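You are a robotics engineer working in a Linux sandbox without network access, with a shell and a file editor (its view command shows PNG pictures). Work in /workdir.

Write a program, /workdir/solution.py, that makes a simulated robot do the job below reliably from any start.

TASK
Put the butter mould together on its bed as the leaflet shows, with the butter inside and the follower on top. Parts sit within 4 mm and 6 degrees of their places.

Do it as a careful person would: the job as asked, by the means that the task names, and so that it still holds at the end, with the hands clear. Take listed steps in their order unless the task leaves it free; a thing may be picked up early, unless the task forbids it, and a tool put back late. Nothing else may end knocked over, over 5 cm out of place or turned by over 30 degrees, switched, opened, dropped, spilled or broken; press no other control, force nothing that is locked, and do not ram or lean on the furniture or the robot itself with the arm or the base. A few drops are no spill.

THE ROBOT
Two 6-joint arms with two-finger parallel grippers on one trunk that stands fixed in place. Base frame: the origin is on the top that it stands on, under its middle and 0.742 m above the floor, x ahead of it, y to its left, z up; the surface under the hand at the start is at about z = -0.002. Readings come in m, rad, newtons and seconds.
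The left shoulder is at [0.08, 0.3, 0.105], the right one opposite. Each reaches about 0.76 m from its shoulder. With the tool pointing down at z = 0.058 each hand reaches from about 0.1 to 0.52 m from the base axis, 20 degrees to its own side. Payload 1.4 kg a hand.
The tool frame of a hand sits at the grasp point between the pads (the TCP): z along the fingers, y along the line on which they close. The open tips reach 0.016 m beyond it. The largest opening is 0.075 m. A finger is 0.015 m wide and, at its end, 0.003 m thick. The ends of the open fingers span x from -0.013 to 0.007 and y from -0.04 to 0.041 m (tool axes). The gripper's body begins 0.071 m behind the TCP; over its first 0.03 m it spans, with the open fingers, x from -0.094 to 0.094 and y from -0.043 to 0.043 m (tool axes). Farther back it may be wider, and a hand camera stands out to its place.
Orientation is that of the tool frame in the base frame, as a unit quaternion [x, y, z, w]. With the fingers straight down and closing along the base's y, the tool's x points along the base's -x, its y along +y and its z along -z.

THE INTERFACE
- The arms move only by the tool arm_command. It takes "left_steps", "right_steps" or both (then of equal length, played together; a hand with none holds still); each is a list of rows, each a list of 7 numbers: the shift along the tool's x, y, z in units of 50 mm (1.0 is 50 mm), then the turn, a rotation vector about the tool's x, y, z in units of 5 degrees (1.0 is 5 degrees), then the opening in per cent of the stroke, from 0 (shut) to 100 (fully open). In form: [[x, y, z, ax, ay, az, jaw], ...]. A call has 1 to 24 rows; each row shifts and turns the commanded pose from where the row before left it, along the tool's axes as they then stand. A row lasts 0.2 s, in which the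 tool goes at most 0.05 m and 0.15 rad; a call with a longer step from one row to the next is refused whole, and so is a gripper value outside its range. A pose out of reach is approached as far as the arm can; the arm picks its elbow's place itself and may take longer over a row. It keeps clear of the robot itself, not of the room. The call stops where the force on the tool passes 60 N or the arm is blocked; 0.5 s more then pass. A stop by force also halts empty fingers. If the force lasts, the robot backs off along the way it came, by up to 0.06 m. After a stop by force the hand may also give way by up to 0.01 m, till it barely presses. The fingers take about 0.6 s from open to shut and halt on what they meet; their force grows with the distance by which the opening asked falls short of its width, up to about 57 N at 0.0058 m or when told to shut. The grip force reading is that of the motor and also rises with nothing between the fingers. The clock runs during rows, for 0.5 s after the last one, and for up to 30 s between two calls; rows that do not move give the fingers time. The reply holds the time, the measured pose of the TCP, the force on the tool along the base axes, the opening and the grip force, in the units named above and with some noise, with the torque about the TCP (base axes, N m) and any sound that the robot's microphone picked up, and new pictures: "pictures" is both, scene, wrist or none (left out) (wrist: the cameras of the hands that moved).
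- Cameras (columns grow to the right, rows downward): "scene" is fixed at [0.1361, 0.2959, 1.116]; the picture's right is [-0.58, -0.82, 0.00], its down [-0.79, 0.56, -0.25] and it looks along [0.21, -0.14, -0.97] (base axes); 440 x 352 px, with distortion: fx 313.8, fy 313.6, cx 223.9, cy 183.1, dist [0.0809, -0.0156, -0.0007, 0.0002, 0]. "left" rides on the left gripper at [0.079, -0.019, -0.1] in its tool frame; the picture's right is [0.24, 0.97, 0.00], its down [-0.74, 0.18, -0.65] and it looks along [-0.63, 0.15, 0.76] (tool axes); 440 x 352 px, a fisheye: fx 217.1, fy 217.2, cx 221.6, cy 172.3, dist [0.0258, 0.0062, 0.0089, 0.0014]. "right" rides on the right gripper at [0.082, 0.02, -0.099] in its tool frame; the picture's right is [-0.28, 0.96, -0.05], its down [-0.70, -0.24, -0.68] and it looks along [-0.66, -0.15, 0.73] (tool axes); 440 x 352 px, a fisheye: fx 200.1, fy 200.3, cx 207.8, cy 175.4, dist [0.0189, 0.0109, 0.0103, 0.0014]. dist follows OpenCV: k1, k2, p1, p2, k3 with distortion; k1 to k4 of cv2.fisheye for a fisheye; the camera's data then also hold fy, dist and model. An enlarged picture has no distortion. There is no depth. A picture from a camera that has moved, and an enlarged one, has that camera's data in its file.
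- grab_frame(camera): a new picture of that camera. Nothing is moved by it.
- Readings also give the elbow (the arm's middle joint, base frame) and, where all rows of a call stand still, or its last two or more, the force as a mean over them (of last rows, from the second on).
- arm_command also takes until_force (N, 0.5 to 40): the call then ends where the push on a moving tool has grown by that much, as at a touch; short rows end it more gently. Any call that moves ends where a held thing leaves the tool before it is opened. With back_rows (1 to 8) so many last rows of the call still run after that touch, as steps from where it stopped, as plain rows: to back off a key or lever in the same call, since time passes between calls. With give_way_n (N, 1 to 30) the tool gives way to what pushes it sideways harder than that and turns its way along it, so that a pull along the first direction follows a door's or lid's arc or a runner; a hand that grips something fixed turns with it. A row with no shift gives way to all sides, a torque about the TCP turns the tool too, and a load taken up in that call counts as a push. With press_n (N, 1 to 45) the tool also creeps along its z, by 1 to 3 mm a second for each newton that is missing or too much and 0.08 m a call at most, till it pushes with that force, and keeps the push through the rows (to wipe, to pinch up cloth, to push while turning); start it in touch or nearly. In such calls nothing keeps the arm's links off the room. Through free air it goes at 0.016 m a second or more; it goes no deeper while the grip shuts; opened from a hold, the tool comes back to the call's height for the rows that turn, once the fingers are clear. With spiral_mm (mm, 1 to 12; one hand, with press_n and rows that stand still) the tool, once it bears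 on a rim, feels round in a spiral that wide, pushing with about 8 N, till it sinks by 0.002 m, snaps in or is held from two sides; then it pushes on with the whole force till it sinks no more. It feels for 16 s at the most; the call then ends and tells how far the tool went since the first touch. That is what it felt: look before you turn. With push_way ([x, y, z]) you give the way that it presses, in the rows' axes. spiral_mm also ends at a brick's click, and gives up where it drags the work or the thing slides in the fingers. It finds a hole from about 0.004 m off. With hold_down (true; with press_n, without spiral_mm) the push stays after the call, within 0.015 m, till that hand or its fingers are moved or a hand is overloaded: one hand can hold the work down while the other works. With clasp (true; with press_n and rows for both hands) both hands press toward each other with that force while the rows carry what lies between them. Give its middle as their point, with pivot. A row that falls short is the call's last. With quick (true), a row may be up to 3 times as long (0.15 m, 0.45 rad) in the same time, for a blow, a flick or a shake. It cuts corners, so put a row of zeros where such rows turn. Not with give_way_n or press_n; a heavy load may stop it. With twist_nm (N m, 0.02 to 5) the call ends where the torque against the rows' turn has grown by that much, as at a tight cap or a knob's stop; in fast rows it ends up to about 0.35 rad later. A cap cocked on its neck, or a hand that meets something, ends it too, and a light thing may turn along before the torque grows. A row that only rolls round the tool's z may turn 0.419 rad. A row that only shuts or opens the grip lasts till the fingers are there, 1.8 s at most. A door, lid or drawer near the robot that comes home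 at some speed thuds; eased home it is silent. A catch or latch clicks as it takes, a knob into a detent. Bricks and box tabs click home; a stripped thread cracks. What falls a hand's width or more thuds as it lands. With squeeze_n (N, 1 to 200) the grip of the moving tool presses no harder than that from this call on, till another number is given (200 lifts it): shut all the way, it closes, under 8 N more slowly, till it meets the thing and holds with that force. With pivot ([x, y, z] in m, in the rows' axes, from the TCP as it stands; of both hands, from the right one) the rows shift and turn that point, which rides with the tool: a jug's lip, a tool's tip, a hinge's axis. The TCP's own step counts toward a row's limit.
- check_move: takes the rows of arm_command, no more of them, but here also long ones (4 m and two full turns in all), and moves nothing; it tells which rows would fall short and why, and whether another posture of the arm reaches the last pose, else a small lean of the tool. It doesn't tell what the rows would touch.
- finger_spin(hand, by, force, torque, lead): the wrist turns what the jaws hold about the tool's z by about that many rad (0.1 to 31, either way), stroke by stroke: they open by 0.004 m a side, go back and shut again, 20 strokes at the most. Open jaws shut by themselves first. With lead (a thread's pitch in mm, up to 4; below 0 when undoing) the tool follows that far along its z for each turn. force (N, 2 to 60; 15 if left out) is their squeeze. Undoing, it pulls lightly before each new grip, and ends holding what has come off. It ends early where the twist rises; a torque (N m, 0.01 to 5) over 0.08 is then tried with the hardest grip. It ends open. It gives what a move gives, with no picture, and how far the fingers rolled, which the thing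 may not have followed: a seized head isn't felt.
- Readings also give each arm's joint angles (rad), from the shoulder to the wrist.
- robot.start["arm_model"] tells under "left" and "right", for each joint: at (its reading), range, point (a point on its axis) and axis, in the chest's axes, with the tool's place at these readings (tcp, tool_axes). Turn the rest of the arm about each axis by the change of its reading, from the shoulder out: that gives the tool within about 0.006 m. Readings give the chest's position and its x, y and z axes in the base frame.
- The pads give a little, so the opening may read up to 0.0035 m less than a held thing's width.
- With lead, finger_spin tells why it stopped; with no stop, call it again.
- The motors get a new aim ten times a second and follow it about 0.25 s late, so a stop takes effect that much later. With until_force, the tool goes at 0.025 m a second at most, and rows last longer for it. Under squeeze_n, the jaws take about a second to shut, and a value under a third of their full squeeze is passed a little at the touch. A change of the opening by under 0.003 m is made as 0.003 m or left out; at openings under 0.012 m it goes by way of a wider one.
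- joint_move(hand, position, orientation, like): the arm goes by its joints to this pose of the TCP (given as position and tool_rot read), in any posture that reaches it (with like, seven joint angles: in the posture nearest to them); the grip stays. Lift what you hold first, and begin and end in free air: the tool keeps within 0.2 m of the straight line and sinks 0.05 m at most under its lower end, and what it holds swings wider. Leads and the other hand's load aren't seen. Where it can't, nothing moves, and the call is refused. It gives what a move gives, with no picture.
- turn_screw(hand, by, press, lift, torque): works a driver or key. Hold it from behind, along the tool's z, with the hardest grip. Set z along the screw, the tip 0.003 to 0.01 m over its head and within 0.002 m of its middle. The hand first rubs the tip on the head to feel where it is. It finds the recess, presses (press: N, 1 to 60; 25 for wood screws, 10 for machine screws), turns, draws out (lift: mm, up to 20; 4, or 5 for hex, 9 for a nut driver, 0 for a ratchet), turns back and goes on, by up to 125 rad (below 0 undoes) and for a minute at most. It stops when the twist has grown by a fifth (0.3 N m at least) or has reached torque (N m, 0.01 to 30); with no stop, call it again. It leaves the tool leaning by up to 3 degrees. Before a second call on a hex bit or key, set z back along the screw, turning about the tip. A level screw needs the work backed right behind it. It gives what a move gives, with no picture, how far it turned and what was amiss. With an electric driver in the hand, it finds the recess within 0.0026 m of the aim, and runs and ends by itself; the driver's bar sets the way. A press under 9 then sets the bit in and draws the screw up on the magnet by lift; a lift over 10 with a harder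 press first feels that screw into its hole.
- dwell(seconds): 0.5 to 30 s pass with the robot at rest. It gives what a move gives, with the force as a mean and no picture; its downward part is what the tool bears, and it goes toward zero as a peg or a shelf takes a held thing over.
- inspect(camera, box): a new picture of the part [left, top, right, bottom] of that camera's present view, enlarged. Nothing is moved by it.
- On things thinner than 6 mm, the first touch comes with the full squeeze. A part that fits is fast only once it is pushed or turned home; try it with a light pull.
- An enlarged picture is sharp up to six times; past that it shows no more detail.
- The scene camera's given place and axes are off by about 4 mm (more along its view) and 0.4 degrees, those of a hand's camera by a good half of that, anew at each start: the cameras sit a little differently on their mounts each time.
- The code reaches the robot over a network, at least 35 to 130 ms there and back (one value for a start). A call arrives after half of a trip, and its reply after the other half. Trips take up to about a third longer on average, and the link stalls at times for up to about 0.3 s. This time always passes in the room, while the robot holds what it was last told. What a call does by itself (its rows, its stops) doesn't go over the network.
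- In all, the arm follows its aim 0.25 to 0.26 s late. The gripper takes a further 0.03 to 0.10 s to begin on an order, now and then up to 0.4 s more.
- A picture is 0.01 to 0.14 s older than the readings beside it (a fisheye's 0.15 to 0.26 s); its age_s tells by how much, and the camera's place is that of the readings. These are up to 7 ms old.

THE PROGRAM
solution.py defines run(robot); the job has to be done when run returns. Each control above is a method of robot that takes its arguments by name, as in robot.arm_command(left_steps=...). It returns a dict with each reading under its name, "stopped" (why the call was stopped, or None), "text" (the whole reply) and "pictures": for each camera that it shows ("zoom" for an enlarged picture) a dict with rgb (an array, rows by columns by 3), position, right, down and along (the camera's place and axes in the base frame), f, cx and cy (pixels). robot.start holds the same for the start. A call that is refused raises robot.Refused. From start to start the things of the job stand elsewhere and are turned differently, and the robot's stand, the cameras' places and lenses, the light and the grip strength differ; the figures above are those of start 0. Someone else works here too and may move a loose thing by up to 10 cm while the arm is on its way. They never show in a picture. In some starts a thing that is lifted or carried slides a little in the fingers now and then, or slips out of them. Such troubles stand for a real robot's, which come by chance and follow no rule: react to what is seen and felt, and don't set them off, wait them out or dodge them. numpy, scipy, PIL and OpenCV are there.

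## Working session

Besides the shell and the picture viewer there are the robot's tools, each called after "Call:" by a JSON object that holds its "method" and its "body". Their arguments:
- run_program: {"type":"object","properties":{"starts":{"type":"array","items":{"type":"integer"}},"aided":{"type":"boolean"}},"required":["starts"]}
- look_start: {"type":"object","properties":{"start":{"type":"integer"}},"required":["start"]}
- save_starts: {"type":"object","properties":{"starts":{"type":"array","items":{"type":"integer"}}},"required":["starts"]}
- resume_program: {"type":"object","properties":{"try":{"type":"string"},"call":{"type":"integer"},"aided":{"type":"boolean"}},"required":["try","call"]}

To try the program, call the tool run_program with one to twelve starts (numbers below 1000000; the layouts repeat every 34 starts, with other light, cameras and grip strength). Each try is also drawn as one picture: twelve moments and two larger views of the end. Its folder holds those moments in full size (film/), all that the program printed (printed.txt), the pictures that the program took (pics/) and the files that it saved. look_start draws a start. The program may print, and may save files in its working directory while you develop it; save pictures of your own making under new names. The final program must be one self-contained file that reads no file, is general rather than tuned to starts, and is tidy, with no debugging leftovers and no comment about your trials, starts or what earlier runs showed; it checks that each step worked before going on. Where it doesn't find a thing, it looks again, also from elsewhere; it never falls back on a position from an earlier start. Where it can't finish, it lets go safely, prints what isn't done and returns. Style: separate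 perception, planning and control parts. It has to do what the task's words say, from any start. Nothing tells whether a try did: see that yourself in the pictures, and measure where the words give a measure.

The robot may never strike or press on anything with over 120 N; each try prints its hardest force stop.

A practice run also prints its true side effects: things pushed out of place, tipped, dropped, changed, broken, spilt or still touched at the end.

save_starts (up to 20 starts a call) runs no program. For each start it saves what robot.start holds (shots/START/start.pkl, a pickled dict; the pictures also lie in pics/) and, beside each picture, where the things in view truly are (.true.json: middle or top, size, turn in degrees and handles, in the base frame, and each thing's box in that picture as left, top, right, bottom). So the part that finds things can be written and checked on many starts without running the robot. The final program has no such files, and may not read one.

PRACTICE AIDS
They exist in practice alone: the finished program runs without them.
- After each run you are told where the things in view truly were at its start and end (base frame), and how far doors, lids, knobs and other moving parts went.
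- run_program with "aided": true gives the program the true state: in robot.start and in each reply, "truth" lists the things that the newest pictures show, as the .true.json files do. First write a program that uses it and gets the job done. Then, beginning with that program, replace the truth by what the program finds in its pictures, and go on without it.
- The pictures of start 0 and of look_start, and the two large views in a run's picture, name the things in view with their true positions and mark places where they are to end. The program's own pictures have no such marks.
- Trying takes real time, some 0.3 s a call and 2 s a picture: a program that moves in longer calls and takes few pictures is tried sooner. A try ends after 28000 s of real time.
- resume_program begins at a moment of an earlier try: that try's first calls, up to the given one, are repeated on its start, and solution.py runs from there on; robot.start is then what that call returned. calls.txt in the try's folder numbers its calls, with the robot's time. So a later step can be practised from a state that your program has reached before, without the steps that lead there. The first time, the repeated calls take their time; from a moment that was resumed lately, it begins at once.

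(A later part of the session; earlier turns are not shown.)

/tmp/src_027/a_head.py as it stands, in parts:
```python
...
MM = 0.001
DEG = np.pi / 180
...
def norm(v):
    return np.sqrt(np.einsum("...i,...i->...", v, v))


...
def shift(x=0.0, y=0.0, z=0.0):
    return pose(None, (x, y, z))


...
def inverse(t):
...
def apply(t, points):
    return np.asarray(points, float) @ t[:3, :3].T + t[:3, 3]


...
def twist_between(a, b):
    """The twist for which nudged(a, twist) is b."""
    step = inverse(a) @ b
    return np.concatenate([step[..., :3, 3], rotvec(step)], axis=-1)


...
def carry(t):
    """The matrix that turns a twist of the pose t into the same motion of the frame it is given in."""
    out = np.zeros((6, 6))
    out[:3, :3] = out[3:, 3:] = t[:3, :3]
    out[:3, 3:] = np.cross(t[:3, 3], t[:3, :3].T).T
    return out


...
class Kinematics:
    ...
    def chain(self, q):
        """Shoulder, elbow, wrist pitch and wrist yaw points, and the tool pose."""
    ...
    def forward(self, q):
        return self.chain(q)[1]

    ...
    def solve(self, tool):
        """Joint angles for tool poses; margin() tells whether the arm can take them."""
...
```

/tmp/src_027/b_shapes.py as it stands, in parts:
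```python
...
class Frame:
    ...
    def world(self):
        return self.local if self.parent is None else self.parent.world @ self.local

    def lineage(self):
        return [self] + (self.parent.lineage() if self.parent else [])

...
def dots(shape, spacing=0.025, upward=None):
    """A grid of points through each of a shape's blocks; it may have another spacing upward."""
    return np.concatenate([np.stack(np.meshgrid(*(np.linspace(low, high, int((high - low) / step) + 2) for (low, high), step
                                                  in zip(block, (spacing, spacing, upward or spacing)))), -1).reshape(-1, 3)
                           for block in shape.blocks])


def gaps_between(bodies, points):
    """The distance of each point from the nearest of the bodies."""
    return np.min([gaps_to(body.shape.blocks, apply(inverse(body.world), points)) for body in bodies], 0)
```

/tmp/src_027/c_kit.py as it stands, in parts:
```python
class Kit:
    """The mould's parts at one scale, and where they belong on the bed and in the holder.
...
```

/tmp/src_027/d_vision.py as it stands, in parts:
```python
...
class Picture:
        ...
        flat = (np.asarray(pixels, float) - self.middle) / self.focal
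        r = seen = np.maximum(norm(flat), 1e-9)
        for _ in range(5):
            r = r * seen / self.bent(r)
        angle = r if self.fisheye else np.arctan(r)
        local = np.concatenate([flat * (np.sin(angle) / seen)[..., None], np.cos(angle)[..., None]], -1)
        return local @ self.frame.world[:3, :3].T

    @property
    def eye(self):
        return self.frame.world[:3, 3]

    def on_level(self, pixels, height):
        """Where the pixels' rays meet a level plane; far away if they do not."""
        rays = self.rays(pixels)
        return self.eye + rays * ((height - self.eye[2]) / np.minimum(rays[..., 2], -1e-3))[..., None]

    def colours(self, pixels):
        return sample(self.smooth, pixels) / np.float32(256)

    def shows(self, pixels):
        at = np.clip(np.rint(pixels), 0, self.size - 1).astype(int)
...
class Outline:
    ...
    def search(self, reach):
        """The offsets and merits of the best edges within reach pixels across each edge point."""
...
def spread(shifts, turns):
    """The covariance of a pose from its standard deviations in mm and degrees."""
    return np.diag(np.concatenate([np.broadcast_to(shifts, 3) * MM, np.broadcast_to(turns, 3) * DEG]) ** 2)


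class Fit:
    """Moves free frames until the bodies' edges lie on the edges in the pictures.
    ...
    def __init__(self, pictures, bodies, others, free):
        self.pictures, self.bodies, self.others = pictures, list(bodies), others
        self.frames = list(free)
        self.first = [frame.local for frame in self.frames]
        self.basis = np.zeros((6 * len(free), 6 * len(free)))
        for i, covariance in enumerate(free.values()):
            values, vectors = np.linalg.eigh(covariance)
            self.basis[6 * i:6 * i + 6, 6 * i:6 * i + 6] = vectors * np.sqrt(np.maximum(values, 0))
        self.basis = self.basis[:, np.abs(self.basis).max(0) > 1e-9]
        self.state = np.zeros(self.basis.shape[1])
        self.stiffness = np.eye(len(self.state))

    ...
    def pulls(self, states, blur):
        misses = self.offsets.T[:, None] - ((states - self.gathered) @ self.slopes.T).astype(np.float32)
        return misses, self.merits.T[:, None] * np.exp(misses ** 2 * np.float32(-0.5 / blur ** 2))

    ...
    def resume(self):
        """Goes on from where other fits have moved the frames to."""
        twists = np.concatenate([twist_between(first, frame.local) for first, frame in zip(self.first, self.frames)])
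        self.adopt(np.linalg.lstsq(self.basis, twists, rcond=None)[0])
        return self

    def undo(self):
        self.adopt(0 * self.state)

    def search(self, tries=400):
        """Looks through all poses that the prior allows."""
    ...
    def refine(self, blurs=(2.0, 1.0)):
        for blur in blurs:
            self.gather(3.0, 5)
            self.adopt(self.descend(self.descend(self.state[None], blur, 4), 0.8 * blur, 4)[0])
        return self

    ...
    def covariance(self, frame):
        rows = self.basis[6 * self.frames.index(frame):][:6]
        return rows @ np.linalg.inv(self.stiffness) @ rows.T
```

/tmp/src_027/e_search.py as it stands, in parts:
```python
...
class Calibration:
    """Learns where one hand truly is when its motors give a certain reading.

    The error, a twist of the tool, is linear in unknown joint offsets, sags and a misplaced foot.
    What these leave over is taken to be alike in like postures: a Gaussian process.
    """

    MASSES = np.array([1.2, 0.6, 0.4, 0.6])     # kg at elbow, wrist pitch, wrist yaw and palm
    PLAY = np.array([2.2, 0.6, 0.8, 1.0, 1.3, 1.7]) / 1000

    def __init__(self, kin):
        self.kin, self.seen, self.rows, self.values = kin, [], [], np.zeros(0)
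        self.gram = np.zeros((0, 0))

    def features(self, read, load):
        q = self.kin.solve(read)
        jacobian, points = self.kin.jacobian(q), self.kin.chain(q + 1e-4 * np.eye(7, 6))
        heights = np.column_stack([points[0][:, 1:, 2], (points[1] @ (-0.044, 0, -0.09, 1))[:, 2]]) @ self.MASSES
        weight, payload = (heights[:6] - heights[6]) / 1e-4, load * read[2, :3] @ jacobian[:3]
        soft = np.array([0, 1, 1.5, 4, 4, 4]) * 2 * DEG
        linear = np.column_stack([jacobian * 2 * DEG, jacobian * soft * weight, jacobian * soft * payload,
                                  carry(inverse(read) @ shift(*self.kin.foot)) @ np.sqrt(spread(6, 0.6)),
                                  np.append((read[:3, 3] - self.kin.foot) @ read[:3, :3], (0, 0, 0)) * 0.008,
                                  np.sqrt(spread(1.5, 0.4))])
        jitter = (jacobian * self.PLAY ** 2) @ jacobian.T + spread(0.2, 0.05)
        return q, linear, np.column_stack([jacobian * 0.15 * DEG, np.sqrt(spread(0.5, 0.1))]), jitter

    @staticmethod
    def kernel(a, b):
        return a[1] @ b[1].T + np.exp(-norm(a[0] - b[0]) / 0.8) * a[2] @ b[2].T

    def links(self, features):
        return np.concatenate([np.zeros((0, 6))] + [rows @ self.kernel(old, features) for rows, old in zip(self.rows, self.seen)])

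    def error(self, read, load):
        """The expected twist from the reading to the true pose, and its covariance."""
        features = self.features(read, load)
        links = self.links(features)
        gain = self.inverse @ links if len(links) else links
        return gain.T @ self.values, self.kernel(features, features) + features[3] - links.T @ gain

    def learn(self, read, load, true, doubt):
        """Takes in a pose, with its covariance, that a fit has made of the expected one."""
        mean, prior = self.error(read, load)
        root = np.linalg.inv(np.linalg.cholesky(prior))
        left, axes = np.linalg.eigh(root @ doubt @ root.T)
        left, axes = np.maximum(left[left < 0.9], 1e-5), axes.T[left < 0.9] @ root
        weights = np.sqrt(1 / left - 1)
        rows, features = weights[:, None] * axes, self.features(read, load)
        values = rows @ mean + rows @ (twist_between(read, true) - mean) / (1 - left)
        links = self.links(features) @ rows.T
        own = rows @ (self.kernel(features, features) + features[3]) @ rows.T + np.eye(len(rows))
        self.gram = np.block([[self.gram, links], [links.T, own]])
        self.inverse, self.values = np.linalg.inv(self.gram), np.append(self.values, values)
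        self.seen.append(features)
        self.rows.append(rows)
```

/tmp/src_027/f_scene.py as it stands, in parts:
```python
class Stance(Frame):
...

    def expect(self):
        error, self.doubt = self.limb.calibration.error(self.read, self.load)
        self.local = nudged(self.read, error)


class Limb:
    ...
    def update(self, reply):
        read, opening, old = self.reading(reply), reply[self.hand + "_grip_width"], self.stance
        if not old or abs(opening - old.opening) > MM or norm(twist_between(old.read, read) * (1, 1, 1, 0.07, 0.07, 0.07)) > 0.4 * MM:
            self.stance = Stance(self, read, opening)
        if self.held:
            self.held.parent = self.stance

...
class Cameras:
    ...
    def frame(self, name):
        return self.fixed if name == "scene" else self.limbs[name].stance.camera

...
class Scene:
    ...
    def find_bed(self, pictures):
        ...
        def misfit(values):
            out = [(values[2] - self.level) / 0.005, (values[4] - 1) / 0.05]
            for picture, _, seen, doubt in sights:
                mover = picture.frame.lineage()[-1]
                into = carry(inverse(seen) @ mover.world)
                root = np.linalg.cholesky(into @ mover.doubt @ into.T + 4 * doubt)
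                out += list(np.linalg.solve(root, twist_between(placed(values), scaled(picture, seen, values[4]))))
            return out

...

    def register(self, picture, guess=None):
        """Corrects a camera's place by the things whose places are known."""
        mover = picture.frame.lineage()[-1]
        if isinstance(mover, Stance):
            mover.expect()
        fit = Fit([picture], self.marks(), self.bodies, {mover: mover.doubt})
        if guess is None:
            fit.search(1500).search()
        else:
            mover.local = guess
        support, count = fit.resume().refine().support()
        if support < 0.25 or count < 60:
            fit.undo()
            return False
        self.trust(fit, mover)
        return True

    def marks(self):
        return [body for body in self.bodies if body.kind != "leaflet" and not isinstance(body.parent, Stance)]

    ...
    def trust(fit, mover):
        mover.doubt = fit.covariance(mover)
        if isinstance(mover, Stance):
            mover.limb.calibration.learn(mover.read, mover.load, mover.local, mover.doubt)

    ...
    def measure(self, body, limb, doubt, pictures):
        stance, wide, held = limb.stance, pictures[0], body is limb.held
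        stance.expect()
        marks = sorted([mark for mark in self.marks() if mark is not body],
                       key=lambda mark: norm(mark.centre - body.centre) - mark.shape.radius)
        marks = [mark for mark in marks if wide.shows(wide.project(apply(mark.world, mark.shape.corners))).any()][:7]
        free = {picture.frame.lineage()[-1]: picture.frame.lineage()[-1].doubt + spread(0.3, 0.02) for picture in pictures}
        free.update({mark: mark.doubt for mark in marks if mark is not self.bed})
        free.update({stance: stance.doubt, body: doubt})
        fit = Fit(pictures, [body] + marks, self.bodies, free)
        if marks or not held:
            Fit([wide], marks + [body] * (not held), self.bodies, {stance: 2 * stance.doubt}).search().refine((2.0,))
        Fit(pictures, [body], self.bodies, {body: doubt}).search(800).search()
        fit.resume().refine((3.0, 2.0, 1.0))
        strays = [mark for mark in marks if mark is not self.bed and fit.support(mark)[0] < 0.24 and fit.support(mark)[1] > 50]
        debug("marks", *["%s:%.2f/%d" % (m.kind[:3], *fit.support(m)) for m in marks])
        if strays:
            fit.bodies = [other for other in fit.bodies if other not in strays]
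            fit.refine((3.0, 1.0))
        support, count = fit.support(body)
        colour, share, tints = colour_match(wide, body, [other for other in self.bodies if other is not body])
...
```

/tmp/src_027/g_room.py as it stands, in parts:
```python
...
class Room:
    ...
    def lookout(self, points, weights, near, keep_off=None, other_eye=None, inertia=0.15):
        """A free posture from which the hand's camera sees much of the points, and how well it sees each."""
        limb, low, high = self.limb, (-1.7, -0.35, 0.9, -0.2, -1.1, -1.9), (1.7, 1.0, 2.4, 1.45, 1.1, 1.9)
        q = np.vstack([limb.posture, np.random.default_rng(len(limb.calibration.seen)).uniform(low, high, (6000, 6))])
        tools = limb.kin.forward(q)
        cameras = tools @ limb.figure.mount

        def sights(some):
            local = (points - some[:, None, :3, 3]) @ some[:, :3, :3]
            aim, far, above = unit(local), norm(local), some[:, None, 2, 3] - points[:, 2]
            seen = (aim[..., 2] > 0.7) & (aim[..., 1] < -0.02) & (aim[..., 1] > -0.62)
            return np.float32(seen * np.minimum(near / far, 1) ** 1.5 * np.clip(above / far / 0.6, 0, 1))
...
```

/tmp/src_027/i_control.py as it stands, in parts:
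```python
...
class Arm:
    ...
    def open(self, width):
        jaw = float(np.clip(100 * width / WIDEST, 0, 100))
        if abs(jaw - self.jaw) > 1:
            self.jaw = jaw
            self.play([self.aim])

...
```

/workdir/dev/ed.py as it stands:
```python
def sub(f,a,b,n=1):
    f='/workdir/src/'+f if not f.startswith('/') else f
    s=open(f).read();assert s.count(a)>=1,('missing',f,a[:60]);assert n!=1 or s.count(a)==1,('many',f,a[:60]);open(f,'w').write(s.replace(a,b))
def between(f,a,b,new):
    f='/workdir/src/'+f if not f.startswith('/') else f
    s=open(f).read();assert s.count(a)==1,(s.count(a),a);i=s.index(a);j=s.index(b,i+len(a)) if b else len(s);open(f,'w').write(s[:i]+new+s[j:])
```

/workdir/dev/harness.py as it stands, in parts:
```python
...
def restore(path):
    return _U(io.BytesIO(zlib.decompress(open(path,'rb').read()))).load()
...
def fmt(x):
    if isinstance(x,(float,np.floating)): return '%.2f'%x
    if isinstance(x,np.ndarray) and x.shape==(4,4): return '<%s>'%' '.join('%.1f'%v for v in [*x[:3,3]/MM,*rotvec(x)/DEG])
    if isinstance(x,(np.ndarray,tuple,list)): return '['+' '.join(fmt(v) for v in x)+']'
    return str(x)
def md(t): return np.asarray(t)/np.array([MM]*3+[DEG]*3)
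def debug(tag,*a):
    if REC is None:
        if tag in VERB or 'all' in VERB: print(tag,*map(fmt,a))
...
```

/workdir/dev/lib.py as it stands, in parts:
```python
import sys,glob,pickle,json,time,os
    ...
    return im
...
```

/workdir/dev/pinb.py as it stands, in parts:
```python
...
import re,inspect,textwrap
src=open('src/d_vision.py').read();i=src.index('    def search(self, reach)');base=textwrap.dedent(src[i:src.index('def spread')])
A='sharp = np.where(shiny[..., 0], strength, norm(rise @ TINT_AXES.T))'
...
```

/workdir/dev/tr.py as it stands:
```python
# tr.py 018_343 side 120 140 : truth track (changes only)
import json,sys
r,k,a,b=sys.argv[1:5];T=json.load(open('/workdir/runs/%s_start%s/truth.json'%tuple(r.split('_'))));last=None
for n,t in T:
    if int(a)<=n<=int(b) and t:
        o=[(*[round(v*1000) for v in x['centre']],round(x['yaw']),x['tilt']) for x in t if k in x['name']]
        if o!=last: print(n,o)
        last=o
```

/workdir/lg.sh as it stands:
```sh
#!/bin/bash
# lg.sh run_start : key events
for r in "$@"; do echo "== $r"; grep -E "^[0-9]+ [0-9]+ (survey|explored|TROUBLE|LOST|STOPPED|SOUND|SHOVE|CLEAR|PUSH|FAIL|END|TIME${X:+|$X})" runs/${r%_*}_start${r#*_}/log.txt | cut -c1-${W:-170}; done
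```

```bash
cd /workdir && cat > /tmp/p1.py <<'EOF'
exec(open('/workdir/dev/ed.py').read())
between('e_search.py','    MASSES = np.array([1.2, 0.6, 0.4, 0.6])',None,'''    MASSES = np.array([1.2, 0.6, 0.4, 0.6])                 # kg at elbow, wrist pitch, wrist yaw and palm
    SAG = np.array([0, 0.45, 0.75, 4.8, 8.9, 4]) * DEG      # of each joint, under a kilogram on a lever of a metre
    FOOT_SHIFT = np.array([4 * MM, 0, 0, 0, -0.85 * DEG, 0])
    OFFSET = np.array([1.4, 0.6, 0.7, 3, 2, 2.8]) * DEG
    PLAY = np.array([2.2, 0.6, 0.8, 1.0, 1.3, 1.7]) / 1000

    def __init__(self, kin):
        self.kin, self.lessons = kin, {}
        self.digest()

    def features(self, read, load):
        """The usual error at a reading, and a row for each of its numbers.

        A row holds the posture and then the weights of the unknowns: twelve that belong to this
        posture alone, twelve that like postures share, and the rest, which hold everywhere.
        """
        q = self.kin.solve(read)
        jacobian, points = self.kin.jacobian(q), self.kin.chain(q + 1e-4 * np.eye(7, 6))
        heights = np.column_stack([points[0][:, 1:, 2], (points[1] @ (-0.044, 0, -0.09, 1))[:, 2]]) @ self.MASSES
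        own_sag = jacobian * self.SAG * (heights[6] - heights[:6]) / 1e-4
        load_sag = -jacobian * self.SAG * (load * read[2, :3] @ jacobian[:3])
        foot = carry(inverse(read) @ shift(*self.kin.foot))
        stretch = np.append((read[:3, 3] - self.kin.foot) @ read[:3, :3], (0, 0, 0))
        rows = np.column_stack([np.tile(q, (6, 1)),
                                jacobian * self.PLAY, np.sqrt(spread(0.2, 0.05)),
                                jacobian * 0.15 * DEG, np.sqrt(spread(0.5, 0.1)),
                                jacobian * self.OFFSET, 0.45 * own_sag, 1.5 * load_sag, 0.006 * stretch,
                                foot @ np.sqrt(spread((11, 6, 4), (0.25, 0.5, 1))), np.sqrt(spread(1.1, 0.25))])
        return (own_sag + load_sag).sum(1) + foot @ self.FOOT_SHIFT, rows

    @staticmethod
    def kernel(a, b):
        apart = cdist(a[:, :6], b[:, :6])
        shares = ((apart == 0, slice(6, 18)), (np.exp(-apart / 0.8), slice(18, 30)), (1, slice(30, None)))
        return sum(share * (a[:, some] @ b[:, some].T) for share, some in shares)

    def digest(self):
        if self.lessons:
            table = np.concatenate(list(self.lessons.values()))
            self.rows, values = table[:, :-1], table[:, -1]
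            self.inverse = np.linalg.inv(self.kernel(self.rows, self.rows) + np.eye(len(table)))
            self.pulls = self.inverse @ values

    def error(self, read, load):
        """The expected twist from the reading to the true pose, and its covariance."""
        usual, rows = self.features(read, load)
        if not self.lessons:
            return usual, self.kernel(rows, rows)
        links = self.kernel(rows, self.rows)
        return usual + links @ self.pulls, self.kernel(rows, rows) - links @ self.inverse @ links.T

    def learn(self, stance, expected, prior):
        """Takes in the pose and covariance that a fit has given a stance, less the ones that it began with."""
        root = np.linalg.inv(np.linalg.cholesky(prior))
        left, axes = np.linalg.eigh(root @ stance.doubt @ root.T)
        left, axes = np.maximum(left[left < 0.9], 1e-5), axes.T[left < 0.9] @ root
        axes = np.sqrt(1 / left - 1)[:, None] * axes
        usual, rows = self.features(stance.read, stance.load)
        before, after = (twist_between(stance.read, tool) for tool in (expected, stance.local))
        lesson = np.column_stack([rows[:len(axes), :6], axes @ rows[:, 6:], axes @ (before - usual) + axes @ (after - before) / (1 - left)])
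        self.lessons[stance] = np.vstack([self.lessons.pop(stance, lesson[:0]), lesson])
        self.digest()
        self.weed()

    def forget(self, stance):
        if self.lessons.pop(stance, None) is not None:
            self.digest()

    def weed(self):
        """Forgets an earlier lesson that is far at odds with all the others."""
        bounds = np.cumsum([0, *map(len, self.lessons.values())])[:-1]
        odds = [self.pulls[a:b] @ np.linalg.solve(self.inverse[a:b, a:b], self.pulls[a:b]) for a, b in zip(bounds, bounds[1:])]
        if max(odds, default=0) > 20:
            debug("WEED", np.argmax(odds), len(odds), max(odds))
            self.forget(list(self.lessons)[np.argmax(odds)])
''')
sub('f_scene.py','''    def expect(self):
''','''    def expect(self):
        """Goes back to the pose that is to be expected from what the other stances have shown."""
        self.limb.calibration.forget(self)
''')
sub('g_room.py','limb.calibration.seen','limb.calibration.lessons')
sub('d_vision.py','''        self.frames = list(free)
''','''        self.frames, self.priors = list(free), list(free.values())
''')
between('f_scene.py','    def register(self','    def marks(self)','''    def aim(self, picture, marks):
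        """A camera's place as known things show it, and the doubt of its expected place, which is larger if that is far off."""
        mover, options = picture.mover, []
        for doubt, handicap in ((mover.doubt, 0), (3 * mover.doubt + spread(4, 0.5), 0.05)):
            fit = Fit([picture], marks, self.bodies, {mover: 2 * doubt}).search(1200).search().refine()
            options.append((fit.support()[0] - handicap, mover.local, doubt))
            anchored = self.bed in marks and fit.support(self.bed)[1] > 60
            fit.undo()
            if not anchored:
                break
        debug("aim", *[(option[0], md(twist_between(mover.local, option[1]))) for option in options if option[0] >= options[0][0]])
        return max(options, key=lambda option: option[0])[1:]

    def register(self, picture, guess=None):
        """Corrects a camera's place by the things whose places are known."""
        mover = picture.mover
        if isinstance(mover, Stance):
            mover.expect()
        guess, doubt = self.aim(picture, self.marks()) if guess is None else (guess, mover.doubt)
        fit = Fit([picture], self.marks(), self.bodies, {mover: doubt})
        mover.local = guess
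        support, count = fit.resume().refine().support()
        if support < 0.25 or count < 60:
            fit.undo()
            return False
        self.trust(fit, mover)
        return True

''')
sub('f_scene.py','''            mover.limb.calibration.learn(mover.read, mover.load, mover.local, mover.doubt)''','''            index = fit.frames.index(mover)
            mover.limb.calibration.learn(mover, fit.first[index], fit.priors[index])''')
between('f_scene.py','        free = {picture.frame.lineage()[-1]: picture.frame','        Fit(pictures, [body], self.bodies, {body: doubt}).search(800)','''        sighted, prior = self.aim(wide, marks + [body] * (not held)) if marks or not held else (stance.local, stance.doubt)
        free = {picture.mover: picture.mover.doubt + spread(0.3, 0.02) for picture in pictures}
        free.update({mark: mark.doubt for mark in marks if mark is not self.bed})
        free.update({stance: prior, body: doubt})
        fit = Fit(pictures, [body] + marks, self.bodies, free)
        stance.local = sighted
''')
sub('f_scene.py','picture.frame.lineage()[-1]','picture.mover',0)
EOF
python /tmp/p1.py; grep -n "lineage" src/*.py; sed -n '/^class Picture/,/^def sample/p' src/d_vision.py | head -50; grep -n "def spread" -A6 src/d_vision.py
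```

```text
src/b_shapes.py:197:    def lineage(self):
src/b_shapes.py:198:        return [self] + (self.parent.lineage() if self.parent else [])
src/d_vision.py:133:            sign = np.array([frame in body.lineage() for body in self.bodies], float)[self.owner]
src/d_vision.py:134:            sign = (sign - (frame in self.picture.frame.lineage()))[:, None]
class Picture:
    """One picture with its lens; frame is the camera's pose, robot lists the solids that may be in its way."""

    table = np.zeros(3)     # the table's tint
    ground = None           # how well each pixel suits what is known to be there

    def __init__(self, data, frame, robot=()):
        self.rgb, self.frame, self.robot = np.ascontiguousarray(data["rgb"]), frame, list(robot)
        self.focal = np.array([data["f"], data.get("fy", data["f"])])
        self.middle = np.array([data["cx"], data["cy"]]) - 0.5
        self.fisheye = data.get("model") == "fisheye"
        self.dist = np.array(data.get("dist", np.zeros(4)), float)[:4 if self.fisheye else 2]
        self.size = np.array(self.rgb.shape[1::-1])
        self.smooth = cv2.GaussianBlur(self.rgb.astype(np.uint16) << 8, (0, 0), 0.7)
        self.valid = np.zeros(self.rgb.shape[:2], bool)
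        self.valid[2:-2, 2:-2] = True
        if self.fisheye:
            rows, columns = np.indices(self.valid.shape, sparse=True)
            self.valid &= np.hypot(columns - self.middle[0], rows - self.middle[1]) < 1.02 * self.focal[0]

    @staticmethod
    def placed(data):
        """The camera pose that comes with a picture."""
        axes = np.stack([data["right"], data["down"], data["along"]], 1)
        return pose(Rotation.from_matrix(axes).as_matrix(), data["position"])

    def reduced(self, times):
        rgb = cv2.resize(self.rgb, None, fx=1 / times, fy=1 / times, interpolation=cv2.INTER_AREA)
        (f, fy), (cx, cy) = self.focal / times, (self.middle + 0.5) / times
        lens = dict(f=f, fy=fy, cx=cx, cy=cy, dist=self.dist, model="fisheye" if self.fisheye else None)
        return Picture(dict(lens, rgb=rgb), self.frame, self.robot)

    def bent(self, r):
        return r * (1 + sum(k * r ** (2 * i + 2) for i, k in enumerate(self.dist)))

    def project(self, points):
        p = apply(inverse(self.frame.world), points)
        aside = np.maximum(np.hypot(p[..., 0], p[..., 1]), 1e-9)
        if self.fisheye:
            r = np.minimum(np.arctan2(aside, p[..., 2]), 1.8)
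        else:
            r = np.minimum(aside / np.maximum(p[..., 2], 1e-6), 1.3 if self.dist.any() else 20)
        return self.middle + self.focal * p[..., :2] * (self.bent(r) / aside)[..., None]

    def rays(self, pixels):
        flat = (np.asarray(pixels, float) - self.middle) / self.focal
        r = seen = np.maximum(norm(flat), 1e-9)
        for _ in range(5):
            r = r * seen / self.bent(r)
        angle = r if self.fisheye else np.arctan(r)
164:def spread(shifts, turns):
165-    """The covariance of a pose from its standard deviations in mm and degrees."""
166-    return np.diag(np.concatenate([np.broadcast_to(shifts, 3) * MM, np.broadcast_to(turns, 3) * DEG]) ** 2)
167-
168-
169-class Fit:
170-    """Moves free frames until the bodies' edges lie on the edges in the pictures.
```

```bash
cd /workdir && python - <<'EOF'
exec(open('/workdir/dev/ed.py').read())
sub('d_vision.py','''    def reduced(self, times):''','''    @property
    def mover(self):
        """The frame by which the camera stands in the world."""
        return self.frame.lineage()[-1]

    def reduced(self, times):''')
EOF
cat > dev/replay.py <<'EOF'
# replay.py RUN.. : re-measure saved looks in order with a fresh calibration
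exec(open('/workdir/dev/lib.py').read())
EV=[]
def debug(tag,*a): EV.append((tag,a))
for run in sys.argv[1:]:
    d='/workdir/runs/%s_start%s/'%tuple(run.split('_'));fs=sorted(glob.glob(d+'look_*')+glob.glob(d+'survey_*'),key=lambda f:f[-8:-4])[:int(os.environ.get('N',40))]
    S1=restore([f for f in fs if 'look_' in f][0])[0];C={h:Calibration(l.kin) for h,l in S1.cameras.limbs.items()};out={h:[] for h in C};t=time.time()
    for f in fs:
        o=restore(f);S=o[0]
        for h,l in S.cameras.limbs.items(): l.calibration=C[h]
        for p in (o[1] if 'survey_' in f else o[4][:1]):
            if not isinstance(p.mover,Stance): continue
            EV.clear();m=p.mover;m.expect();e=m.local;P=m.doubt
            ok=S1.register(p) if 'survey_' in f else S.measure(*o[1:])
            tw=twist_between(e,m.local);aim=[a for g,a in EV if g=='aim']
            out[m.limb.hand].append('%s%s%.0f/%.0f%s%s'%('S'*('survey_' in f),'' if ok else 'x',norm(tw[:3])/MM,tw@np.linalg.solve(P,tw),'[B%s %.2f>%.2f]'%(f[-7:-4],aim[0][1][0],aim[0][0][0]) if aim and len(aim[0])>1 else '',''.join('[W%d/%d %.0f]'%a for g,a in EV if g=='WEED')))
    print(run,'%.0fs'%(time.time()-t))
    for h in out: print(' ',h,*out[h])
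EOF
export OMP_NUM_THREADS=1 OPENBLAS_NUM_THREADS=1; (python dev/replay.py 027_358 027_355 > /tmp/o1 2>&1 &  python dev/replay.py 027_359 027_351 > /tmp/o2 2>&1; wait); cat /tmp/o1 /tmp/o2
```

```text
027_358 39s
  left S20/3 S11/3 3/4 1/1 1/1 2/1 1/1 1/2 1/1 1/2 0/1 1/1 1/1 1/1 0/1 0/0 1/3 1/2 0/1 1/1 0/1 1/1 0/1 1/3 0/1 0/1 1/1
  right S9/2 4/4 0/1 0/0 2/1 1/1 1/1 0/1 2/1 2/2 1/1 1/0 2/2 2/2 1/1
027_355 40s
  left S18/8[B046 0.21>0.15] S13/14 S9/36[W0/2 49] S1/1 S1/4 S2/4 3/7 1/1 0/1 2/4 0/1 0/0 0/1
  right S13/2 S8/9 S1/0 S1/6 S2/2 2/5 1/1 1/2 2/2 1/1 1/6 1/1 1/2 1/1 1/1 1/0 1/2 1/2 0/1 1/1 1/1 1/6 1/1 0/1 0/0 2/3 1/2 1/1 1/2 2/4 1/1 0/1 1/2
027_359 38s
  left S10/2 S4/3 S2/3 S1/4 2/2 1/1 0/1 1/3 0/0 1/1 1/1 3/2 1/1 2/3 2/6 1/4 2/7 1/4 x0/0 2/3 1/2 0/1 1/2 0/1 0/2 0/0 0/0 1/3 1/3 0/1 0/0 1/1 1/3 1/1 x0/0 1/1 1/2 1/1 0/0 0/1
  right S11/2 S3/1 S2/2 2/3
027_351 33s
  left S9/3 S9/4 1/1 2/2 0/1 0/0 1/2 0/0 0/0 1/1 1/1 0/0 1/3 1/1 1/1 1/1 1/1 1/1 0/1 1/1 0/0 1/1 0/0 0/0 1/2 0/1 1/2 0/0 0/1 0/0 1/1 1/1 2/3 1/2
  right S10/5 13/5 3/3 1/6 5/4 1/0 1/1 1/1
```

```bash
cd /workdir && python - <<'EOF'
exec(open('/workdir/dev/ed.py').read())
between('f_scene.py','    def aim(self','        fit = Fit([picture], self.marks(), self.bodies, {mover: doubt})','''    def aim(self, picture, marks, guess=None):
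        """A camera's place as known things show it, and the doubt of its expected place, which is larger if that is far off."""
        mover, options = picture.mover, []
        guess = mover.local if guess is None else guess
        if isinstance(mover, Stance):
            mover.expect()
        for doubt in (mover.doubt, 3 * mover.doubt + spread(4, 0.5)) if marks else ():
            fit = Fit([picture], marks, self.bodies, {mover: 2 * doubt})
            mover.local = guess
            support = fit.resume().search(1200).search().refine().support()[0]
            options.append((support if options else max(support + 0.05, 0.33), mover.local, doubt))
            anchored = self.bed in marks and fit.support(self.bed)[1] > 60
            fit.undo()
            if not anchored:
                break
        debug("aim", *[(option[0], md(twist_between(mover.local, option[1]))) for option in options if option[0] >= options[0][0]])
        return max(options, key=lambda option: option[0], default=(0, mover.local, mover.doubt))[1:]

    def register(self, picture, guess=None):
        """Corrects a camera's place by the things whose places are known."""
        mover, (guess, doubt) = picture.mover, self.aim(picture, self.marks(), guess)
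''')
sub('f_scene.py','''        stance.expect()
        marks = sorted''','''        marks = sorted''')
sub('f_scene.py',''' if marks or not held else (stance.local, stance.doubt)''','')
EOF
X="LEG|found" W=200 ./lg.sh 027_356 | tail -32; grep -E " look bar" runs/027_start356/log.txt | cut -c1-60 | tail -22
```

```text
43 85 found butter 3.89
43 92 found follower 2.48
43 106 found block 2.36
43 128 found bar 1.17
43 150 found bar 1.50
43 170 found pin 1.63
43 188 found pin 0.83
43 189 survey [] 0.97
43 190 LEG side right 0.34 <3.7 0.0 50.1 177.3 0.0 -31.3> <494.9 -91.1 1.7 0.6 -0.1 -96.3> <271.2 -62.5 10.4 -0.0 -0.0 -98.6>
109 346 LEG side right 2.45 <-24.0 0.0 50.9 -0.0 -170.0 -0.0> <543.3 -96.4 1.5 0.4 -0.2 -96.3> <342.5 -73.3 10.4 0.0 0.0 81.4>
179 469 LEG end right 0.04 <2.4 -0.0 47.7 -179.3 0.0 15.7> <429.3 -138.0 1.2 0.7 -0.6 -96.2> <315.6 -12.5 19.2 0.0 0.0 171.4>
256 594 LEG end right 0.17 <3.7 -0.0 47.1 -177.3 0.0 31.3> <440.5 -31.4 1.6 0.5 -0.3 -96.1> <315.6 -12.5 19.2 0.0 0.0 171.4>
329 721 LEG bar right 1.00 <-9.7 0.0 20.1 0.0 150.0 0.0> <314.5 -251.9 -4.1 -0.1 -0.3 -1.8> <239.8 -138.6 40.4 0.0 0.0 -8.6>
397 815 LEG bar right 2.27 <0.0 -3.7 29.6 -116.4 116.4 20.5> <427.9 22.9 9.0 0.3 16.4 -90.5> <234.9 23.8 40.4 0.0 0.0 -8.6>
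417 841 TROUBLE the fingers missed the bar
431 862 LEG bar right 9.57 <0.0 -3.7 29.6 -116.4 116.4 20.5> <430.4 19.5 0.1 -6.4 16.5 -91.9> <234.9 23.8 40.4 0.0 0.0 -8.6>
454 891 TROUBLE the fingers missed the bar
467 907 TROUBLE the hands cannot get at what comes next
476 920 TROUBLE the hands cannot get at what comes next
485 933 TROUBLE the hands cannot get at what comes next
494 947 TROUBLE the hands cannot get at what comes next
503 964 TROUBLE the hands cannot get at what comes next
512 978 TROUBLE the hands cannot get at what comes next
526 997 LOST bar <444.6 21.2 -25.2 -2.4 8.1 -96.0>
555 1038 found bar 1.93
555 1038 explored []
555 1039 LEG bar right 2.53 <1.4 0.0 19.4 179.3 0.0 -15.7> <443.8 -355.1 -3.3 1.1 -0.8 -114.0> <248.4 21.8 40.4 0.0 0.0 -8.6>
561 1054 TROUBLE the bar is not where it was
575 1072 LOST bar <443.8 -355.1 -3.3 1.1 -0.8 -114.0>
575 1072 FAIL Traceback (most recent call last):
582 1085 END <307.2 -68.0 18.2 -0.0 -0.0 -98.6> 0.97 sid 0.7/0.4 sid 0.1/0.4 end 1.2/0.7 end 1.0/0.3 bar 0.8/2.4
582 1085 TIME real 1085 wait 742 sim 628
342 739 look bar  4 0.60 650 0.49 0.84 all 0.59 body [0.07 0
352 749 look bar held 4 0.61 640 0.19 0.89 all 0.58 body [-0
358 763 look bar held 4 0.57 468 0.03 0.89 all 0.60 body [-0
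367 774 look bar held 4 0.55 463 0.07 0.89 all 0.61 body [-0
391 806 look bar held 4 0.49 171 -0.20 0.82 all 0.59 body [1
397 815 look bar  4 0.30 374 0.23 0.72 all 0.57 body [-1.80 
405 829 look bar  4 0.33 491 0.18 0.44 all 0.60 body [3.28 -
412 836 look bar  4 0.29 463 0.20 0.43 all 0.59 body [0.43 0
431 859 look bar  4 0.40 513 0.29 0.34 all 0.58 body [1.13 3
439 877 look bar  4 0.24 325 0.31 0.25 all 0.57 body [-0.25 
446 883 look bar  4 0.23 233 0.46 0.24 all 0.57 body [1.90 0
467 906 look bar  4 0.33 211 0.47 0.15 all 0.61 body [-2.12 
476 918 look bar  4 0.27 240 0.25 0.18 all 0.54 body [-0.58 
485 931 look bar  4 0.31 424 -0.22 0.06 all 0.50 body [0.37 
494 943 look bar  4 0.60 349 -0.22 0.02 all 0.61 body [-2.76
503 959 look bar  4 0.43 176 -0.06 0.00 all 0.58 body [1.36 
512 976 look bar  4 0.38 167 -0.39 0.12 all 0.56 body [0.94 
522 992 look bar  4 0.31 20 0.33 0.00 all 0.61 body [0.53 0.
526 997 look bar  4 0.34 21 0.20 0.00 all 0.60 body [-0.13 1
561 1054 look bar  3 0.04 516 -0.20 0.87 all 0.26 body [0.91
571 1068 look bar  4 0.05 1210 -0.20 1.00 all 0.05 body [-0.
575 1072 look bar  4 0.06 1075 -0.20 1.00 all 0.10 body [0.0
```

```bash
cd /workdir && cat > /tmp/ov.py <<'EOF'
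exec(open('/workdir/dev/lib.py').read())
def overlap(S,b):
    pts=apply(b.world,dots(b.shape,0.006));g=np.minimum(gaps_between([o for o in S.marks() if o is not b],pts),pts[:,2]-S.level+2*MM)
    return (g<-2*MM).mean()
for d in sorted(glob.glob('/workdir/runs/027_*')):
    W={}
    for f in sorted(glob.glob(d+'/ck_*')):
        S=restore(f).scene
        for b in S.marks():
            if b.kind in Kit.MASSES: W.setdefault(b.kind,[]).append(overlap(S,b))
    print(d[-3:],*['%s %.2f'%(k,max(v)) for k,v in W.items()])
    if d.endswith('356'): print(fmt(W['bar']))
EOF
export OMP_NUM_THREADS=1 OPENBLAS_NUM_THREADS=1; python /tmp/ov.py & cat dev/det2.py; wait
```

```text
# det2.py run[:n] ... : re-runs a saved survey, compares with truth
exec(open('/workdir/dev/lib.py').read())
NAMES={'long mould side':'side','short mould end':'end','tie bar':'bar','brass pin':'pin','butter pat':'butter','knobbed follower':'follower','pin holder':'block'}
ims=[]
for a in sys.argv[1:]:
    r,_,n=a.partition(':');d='runs/%s_start%s/'%tuple(r.split('_'))
    f=min(glob.glob(d+'survey_*'),key=lambda f:abs(int(f[-8:-4])-int(n or 0)));n=int(f[-8:-4]);S,P=restore(f)
    S.random=np.random.default_rng(int(os.environ.get('SEED',0)))
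    if S.bed: S.region=np.exp(-((((S.cells-S.bed.local[:2,3])@S.bed.local[:2,:2]-(0,.04))/(.55,.36))**4).sum(-1));S.region*=S.region>.15
    for b in S.lost:
        for g in sorted(glob.glob(d+'look_*'))[::-1]:
            if n-700<int(g[-8:-4])<n and b.shape.hue.sightings<2:
                S2,b2,*r=restore(g)
                if b2.kind==b.kind: S2.measure(b2,*r)
    old=list(S.bodies);t=time.time();S.survey(P);t=time.time()-t
    T=[x for m,tt in json.load(open(d+'truth.json')) if n-25<=m<=n and tt for x in tt];o=[]
    for b in S.bodies:
        if b not in old and b.kind in Kit.MASSES and (old or b.kind in S.LOOSE):
            e=min([norm(np.array(x['centre'])-b.centre) for x in T if NAMES.get(x['name'])==b.kind],default=-1);o.append('%s %.0f'%(b.kind[:3],e*1000))
            if old or e>0.012: ims+=[crop(p,b,S.bodies,2,300,a) for p in P[:3]]
    print(a,'%.0fs'%t,*o,'MISSING' if S.missing() else '',*S.missing(),flush=True)
if ims: mont(ims,6,'/tmp/a.png')
349 side 0.22 end 0.18 butter 0.00 follower 0.00 block 0.00 bar 0.12 pin 0.20
351 side 0.23 end 0.21 butter 0.00 follower 0.00 block 0.00 bar 0.13 pin 0.19
352 side 0.24 end 0.27 butter 0.04 follower 0.00 block 0.00 bar 0.12 pin 0.20
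353 side 0.23 end 0.25 butter 0.00 follower 0.00 block 0.00 bar 0.13 pin 0.19
355 side 0.19 end 0.30 butter 0.00 follower 0.00 block 0.00 bar 0.25 pin 0.32
356 side 0.18 end 0.18 butter 0.00 follower 0.00 block 0.00 bar 0.91 pin 0.00
[0.14 0.00 0.17 0.00 0.18 0.00 0.18 0.00 0.28 0.00 0.28 0.00 0.40 0.00 0.39 0.12 0.47 0.12 0.54 0.12 0.55 0.12 0.62 0.12 0.86 0.12 0.91 0.12 0.91 0.12 0.12 0.12 0.00]
358 side 0.23 end 0.27 butter 0.00 follower 0.00 block 0.00 bar 0.22 pin 0.02
359 side 0.24 end 0.20 butter 0.00 follower 0.00 block 0.00 bar 0.13 pin 0.20
```

```bash
cd /workdir && cat >> dev/harness.py <<'EOF'
def _cal_state(s,d):
    s.__dict__.update(d)
    if 'lessons' in d: return
    s.lessons={};k=0
    for i,((q,lin,*_),rows) in enumerate(zip(d['seen'],d['rows'])):
        v=d['values'][k:k+len(rows)];k+=len(rows);read=s.kin.forward(q);J=s.kin.jacobian(q)
        unitp=J*np.array([0,1,1.5,4,4,4])*2*DEG*(read[2,:3]@J[:3]);load=(lin[:,12:18]*unitp).sum()/(unitp**2).sum()
        u,R=s.features(read,load)
        if len(rows): s.lessons[i]=np.column_stack([R[:len(rows),:6],rows@R[:,6:],v-rows@u])
    s.digest()
Calibration.__setstate__=_cal_state
EOF
export OMP_NUM_THREADS=1 OPENBLAS_NUM_THREADS=1; V="net found seek" python dev/det2.py 027_356 | grep -E " bar|027" | cut -c1-170; python dev/tr.py 027_356 "tie bar" 0 50 | head -3
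```

```text
net bar 2.62[419.09 -27.06 34.24] 2.57[422.17 -34.35 28.57] 2.45[412.18 -50.30 36.55] 2.44[413.05 -122.34 25.35]
seek bar 0.25 697 0.76 [420.42 -28.41 28.19]
seek bar 0.32 665 0.89 [422.76 -35.49 22.03]
seek bar 0.20 646 -0.22 [415.67 -43.44 32.33]
seek bar 0.33 633 0.78 [413.46 -123.37 21.34]
seek bar 0.24 686 0.86 [412.35 -32.77 40.60]
seek bar 0.19 578 -0.27 [451.37 -33.90 62.51]
seek bar 0.20 653 0.22 [410.14 -41.64 43.98]
seek bar 0.29 688 0.76 [420.20 -32.93 27.53]
found bar 1.20
net bar 2.63[473.78 -39.73 27.23] 2.42[462.36 -44.56 53.37] 2.31[453.05 -74.98 55.32] 2.30[453.71 -110.61 53.48]
seek bar 0.18 462 -0.22 [473.81 -40.54 26.31]
seek bar 0.16 612 -0.66 [464.92 -35.99 51.64]
seek bar 0.16 554 -0.75 [455.28 -80.92 54.07]
seek bar 0.17 622 -0.36 [456.83 -115.64 55.72]
seek bar 0.70 308 0.80 [370.08 -253.05 8.41]
seek bar 0.20 596 -0.31 [454.96 -110.99 55.35]
seek bar 0.22 637 -0.26 [451.44 -113.00 60.96]
seek bar 0.19 510 -0.54 [472.86 -21.32 28.98]
found bar 1.50
027_356 31s but 8 fol 7 blo 9 bar 231 bar 9 pin 8 pin 10 
0 [(362, -258, 9, -92, 0), (412, -411, 9, 155, 0)]
16 [(362, -258, 9, -92, 0)]
34 [(362, -258, 9, -92, 0), (412, -411, 9, 155, 0)]
```

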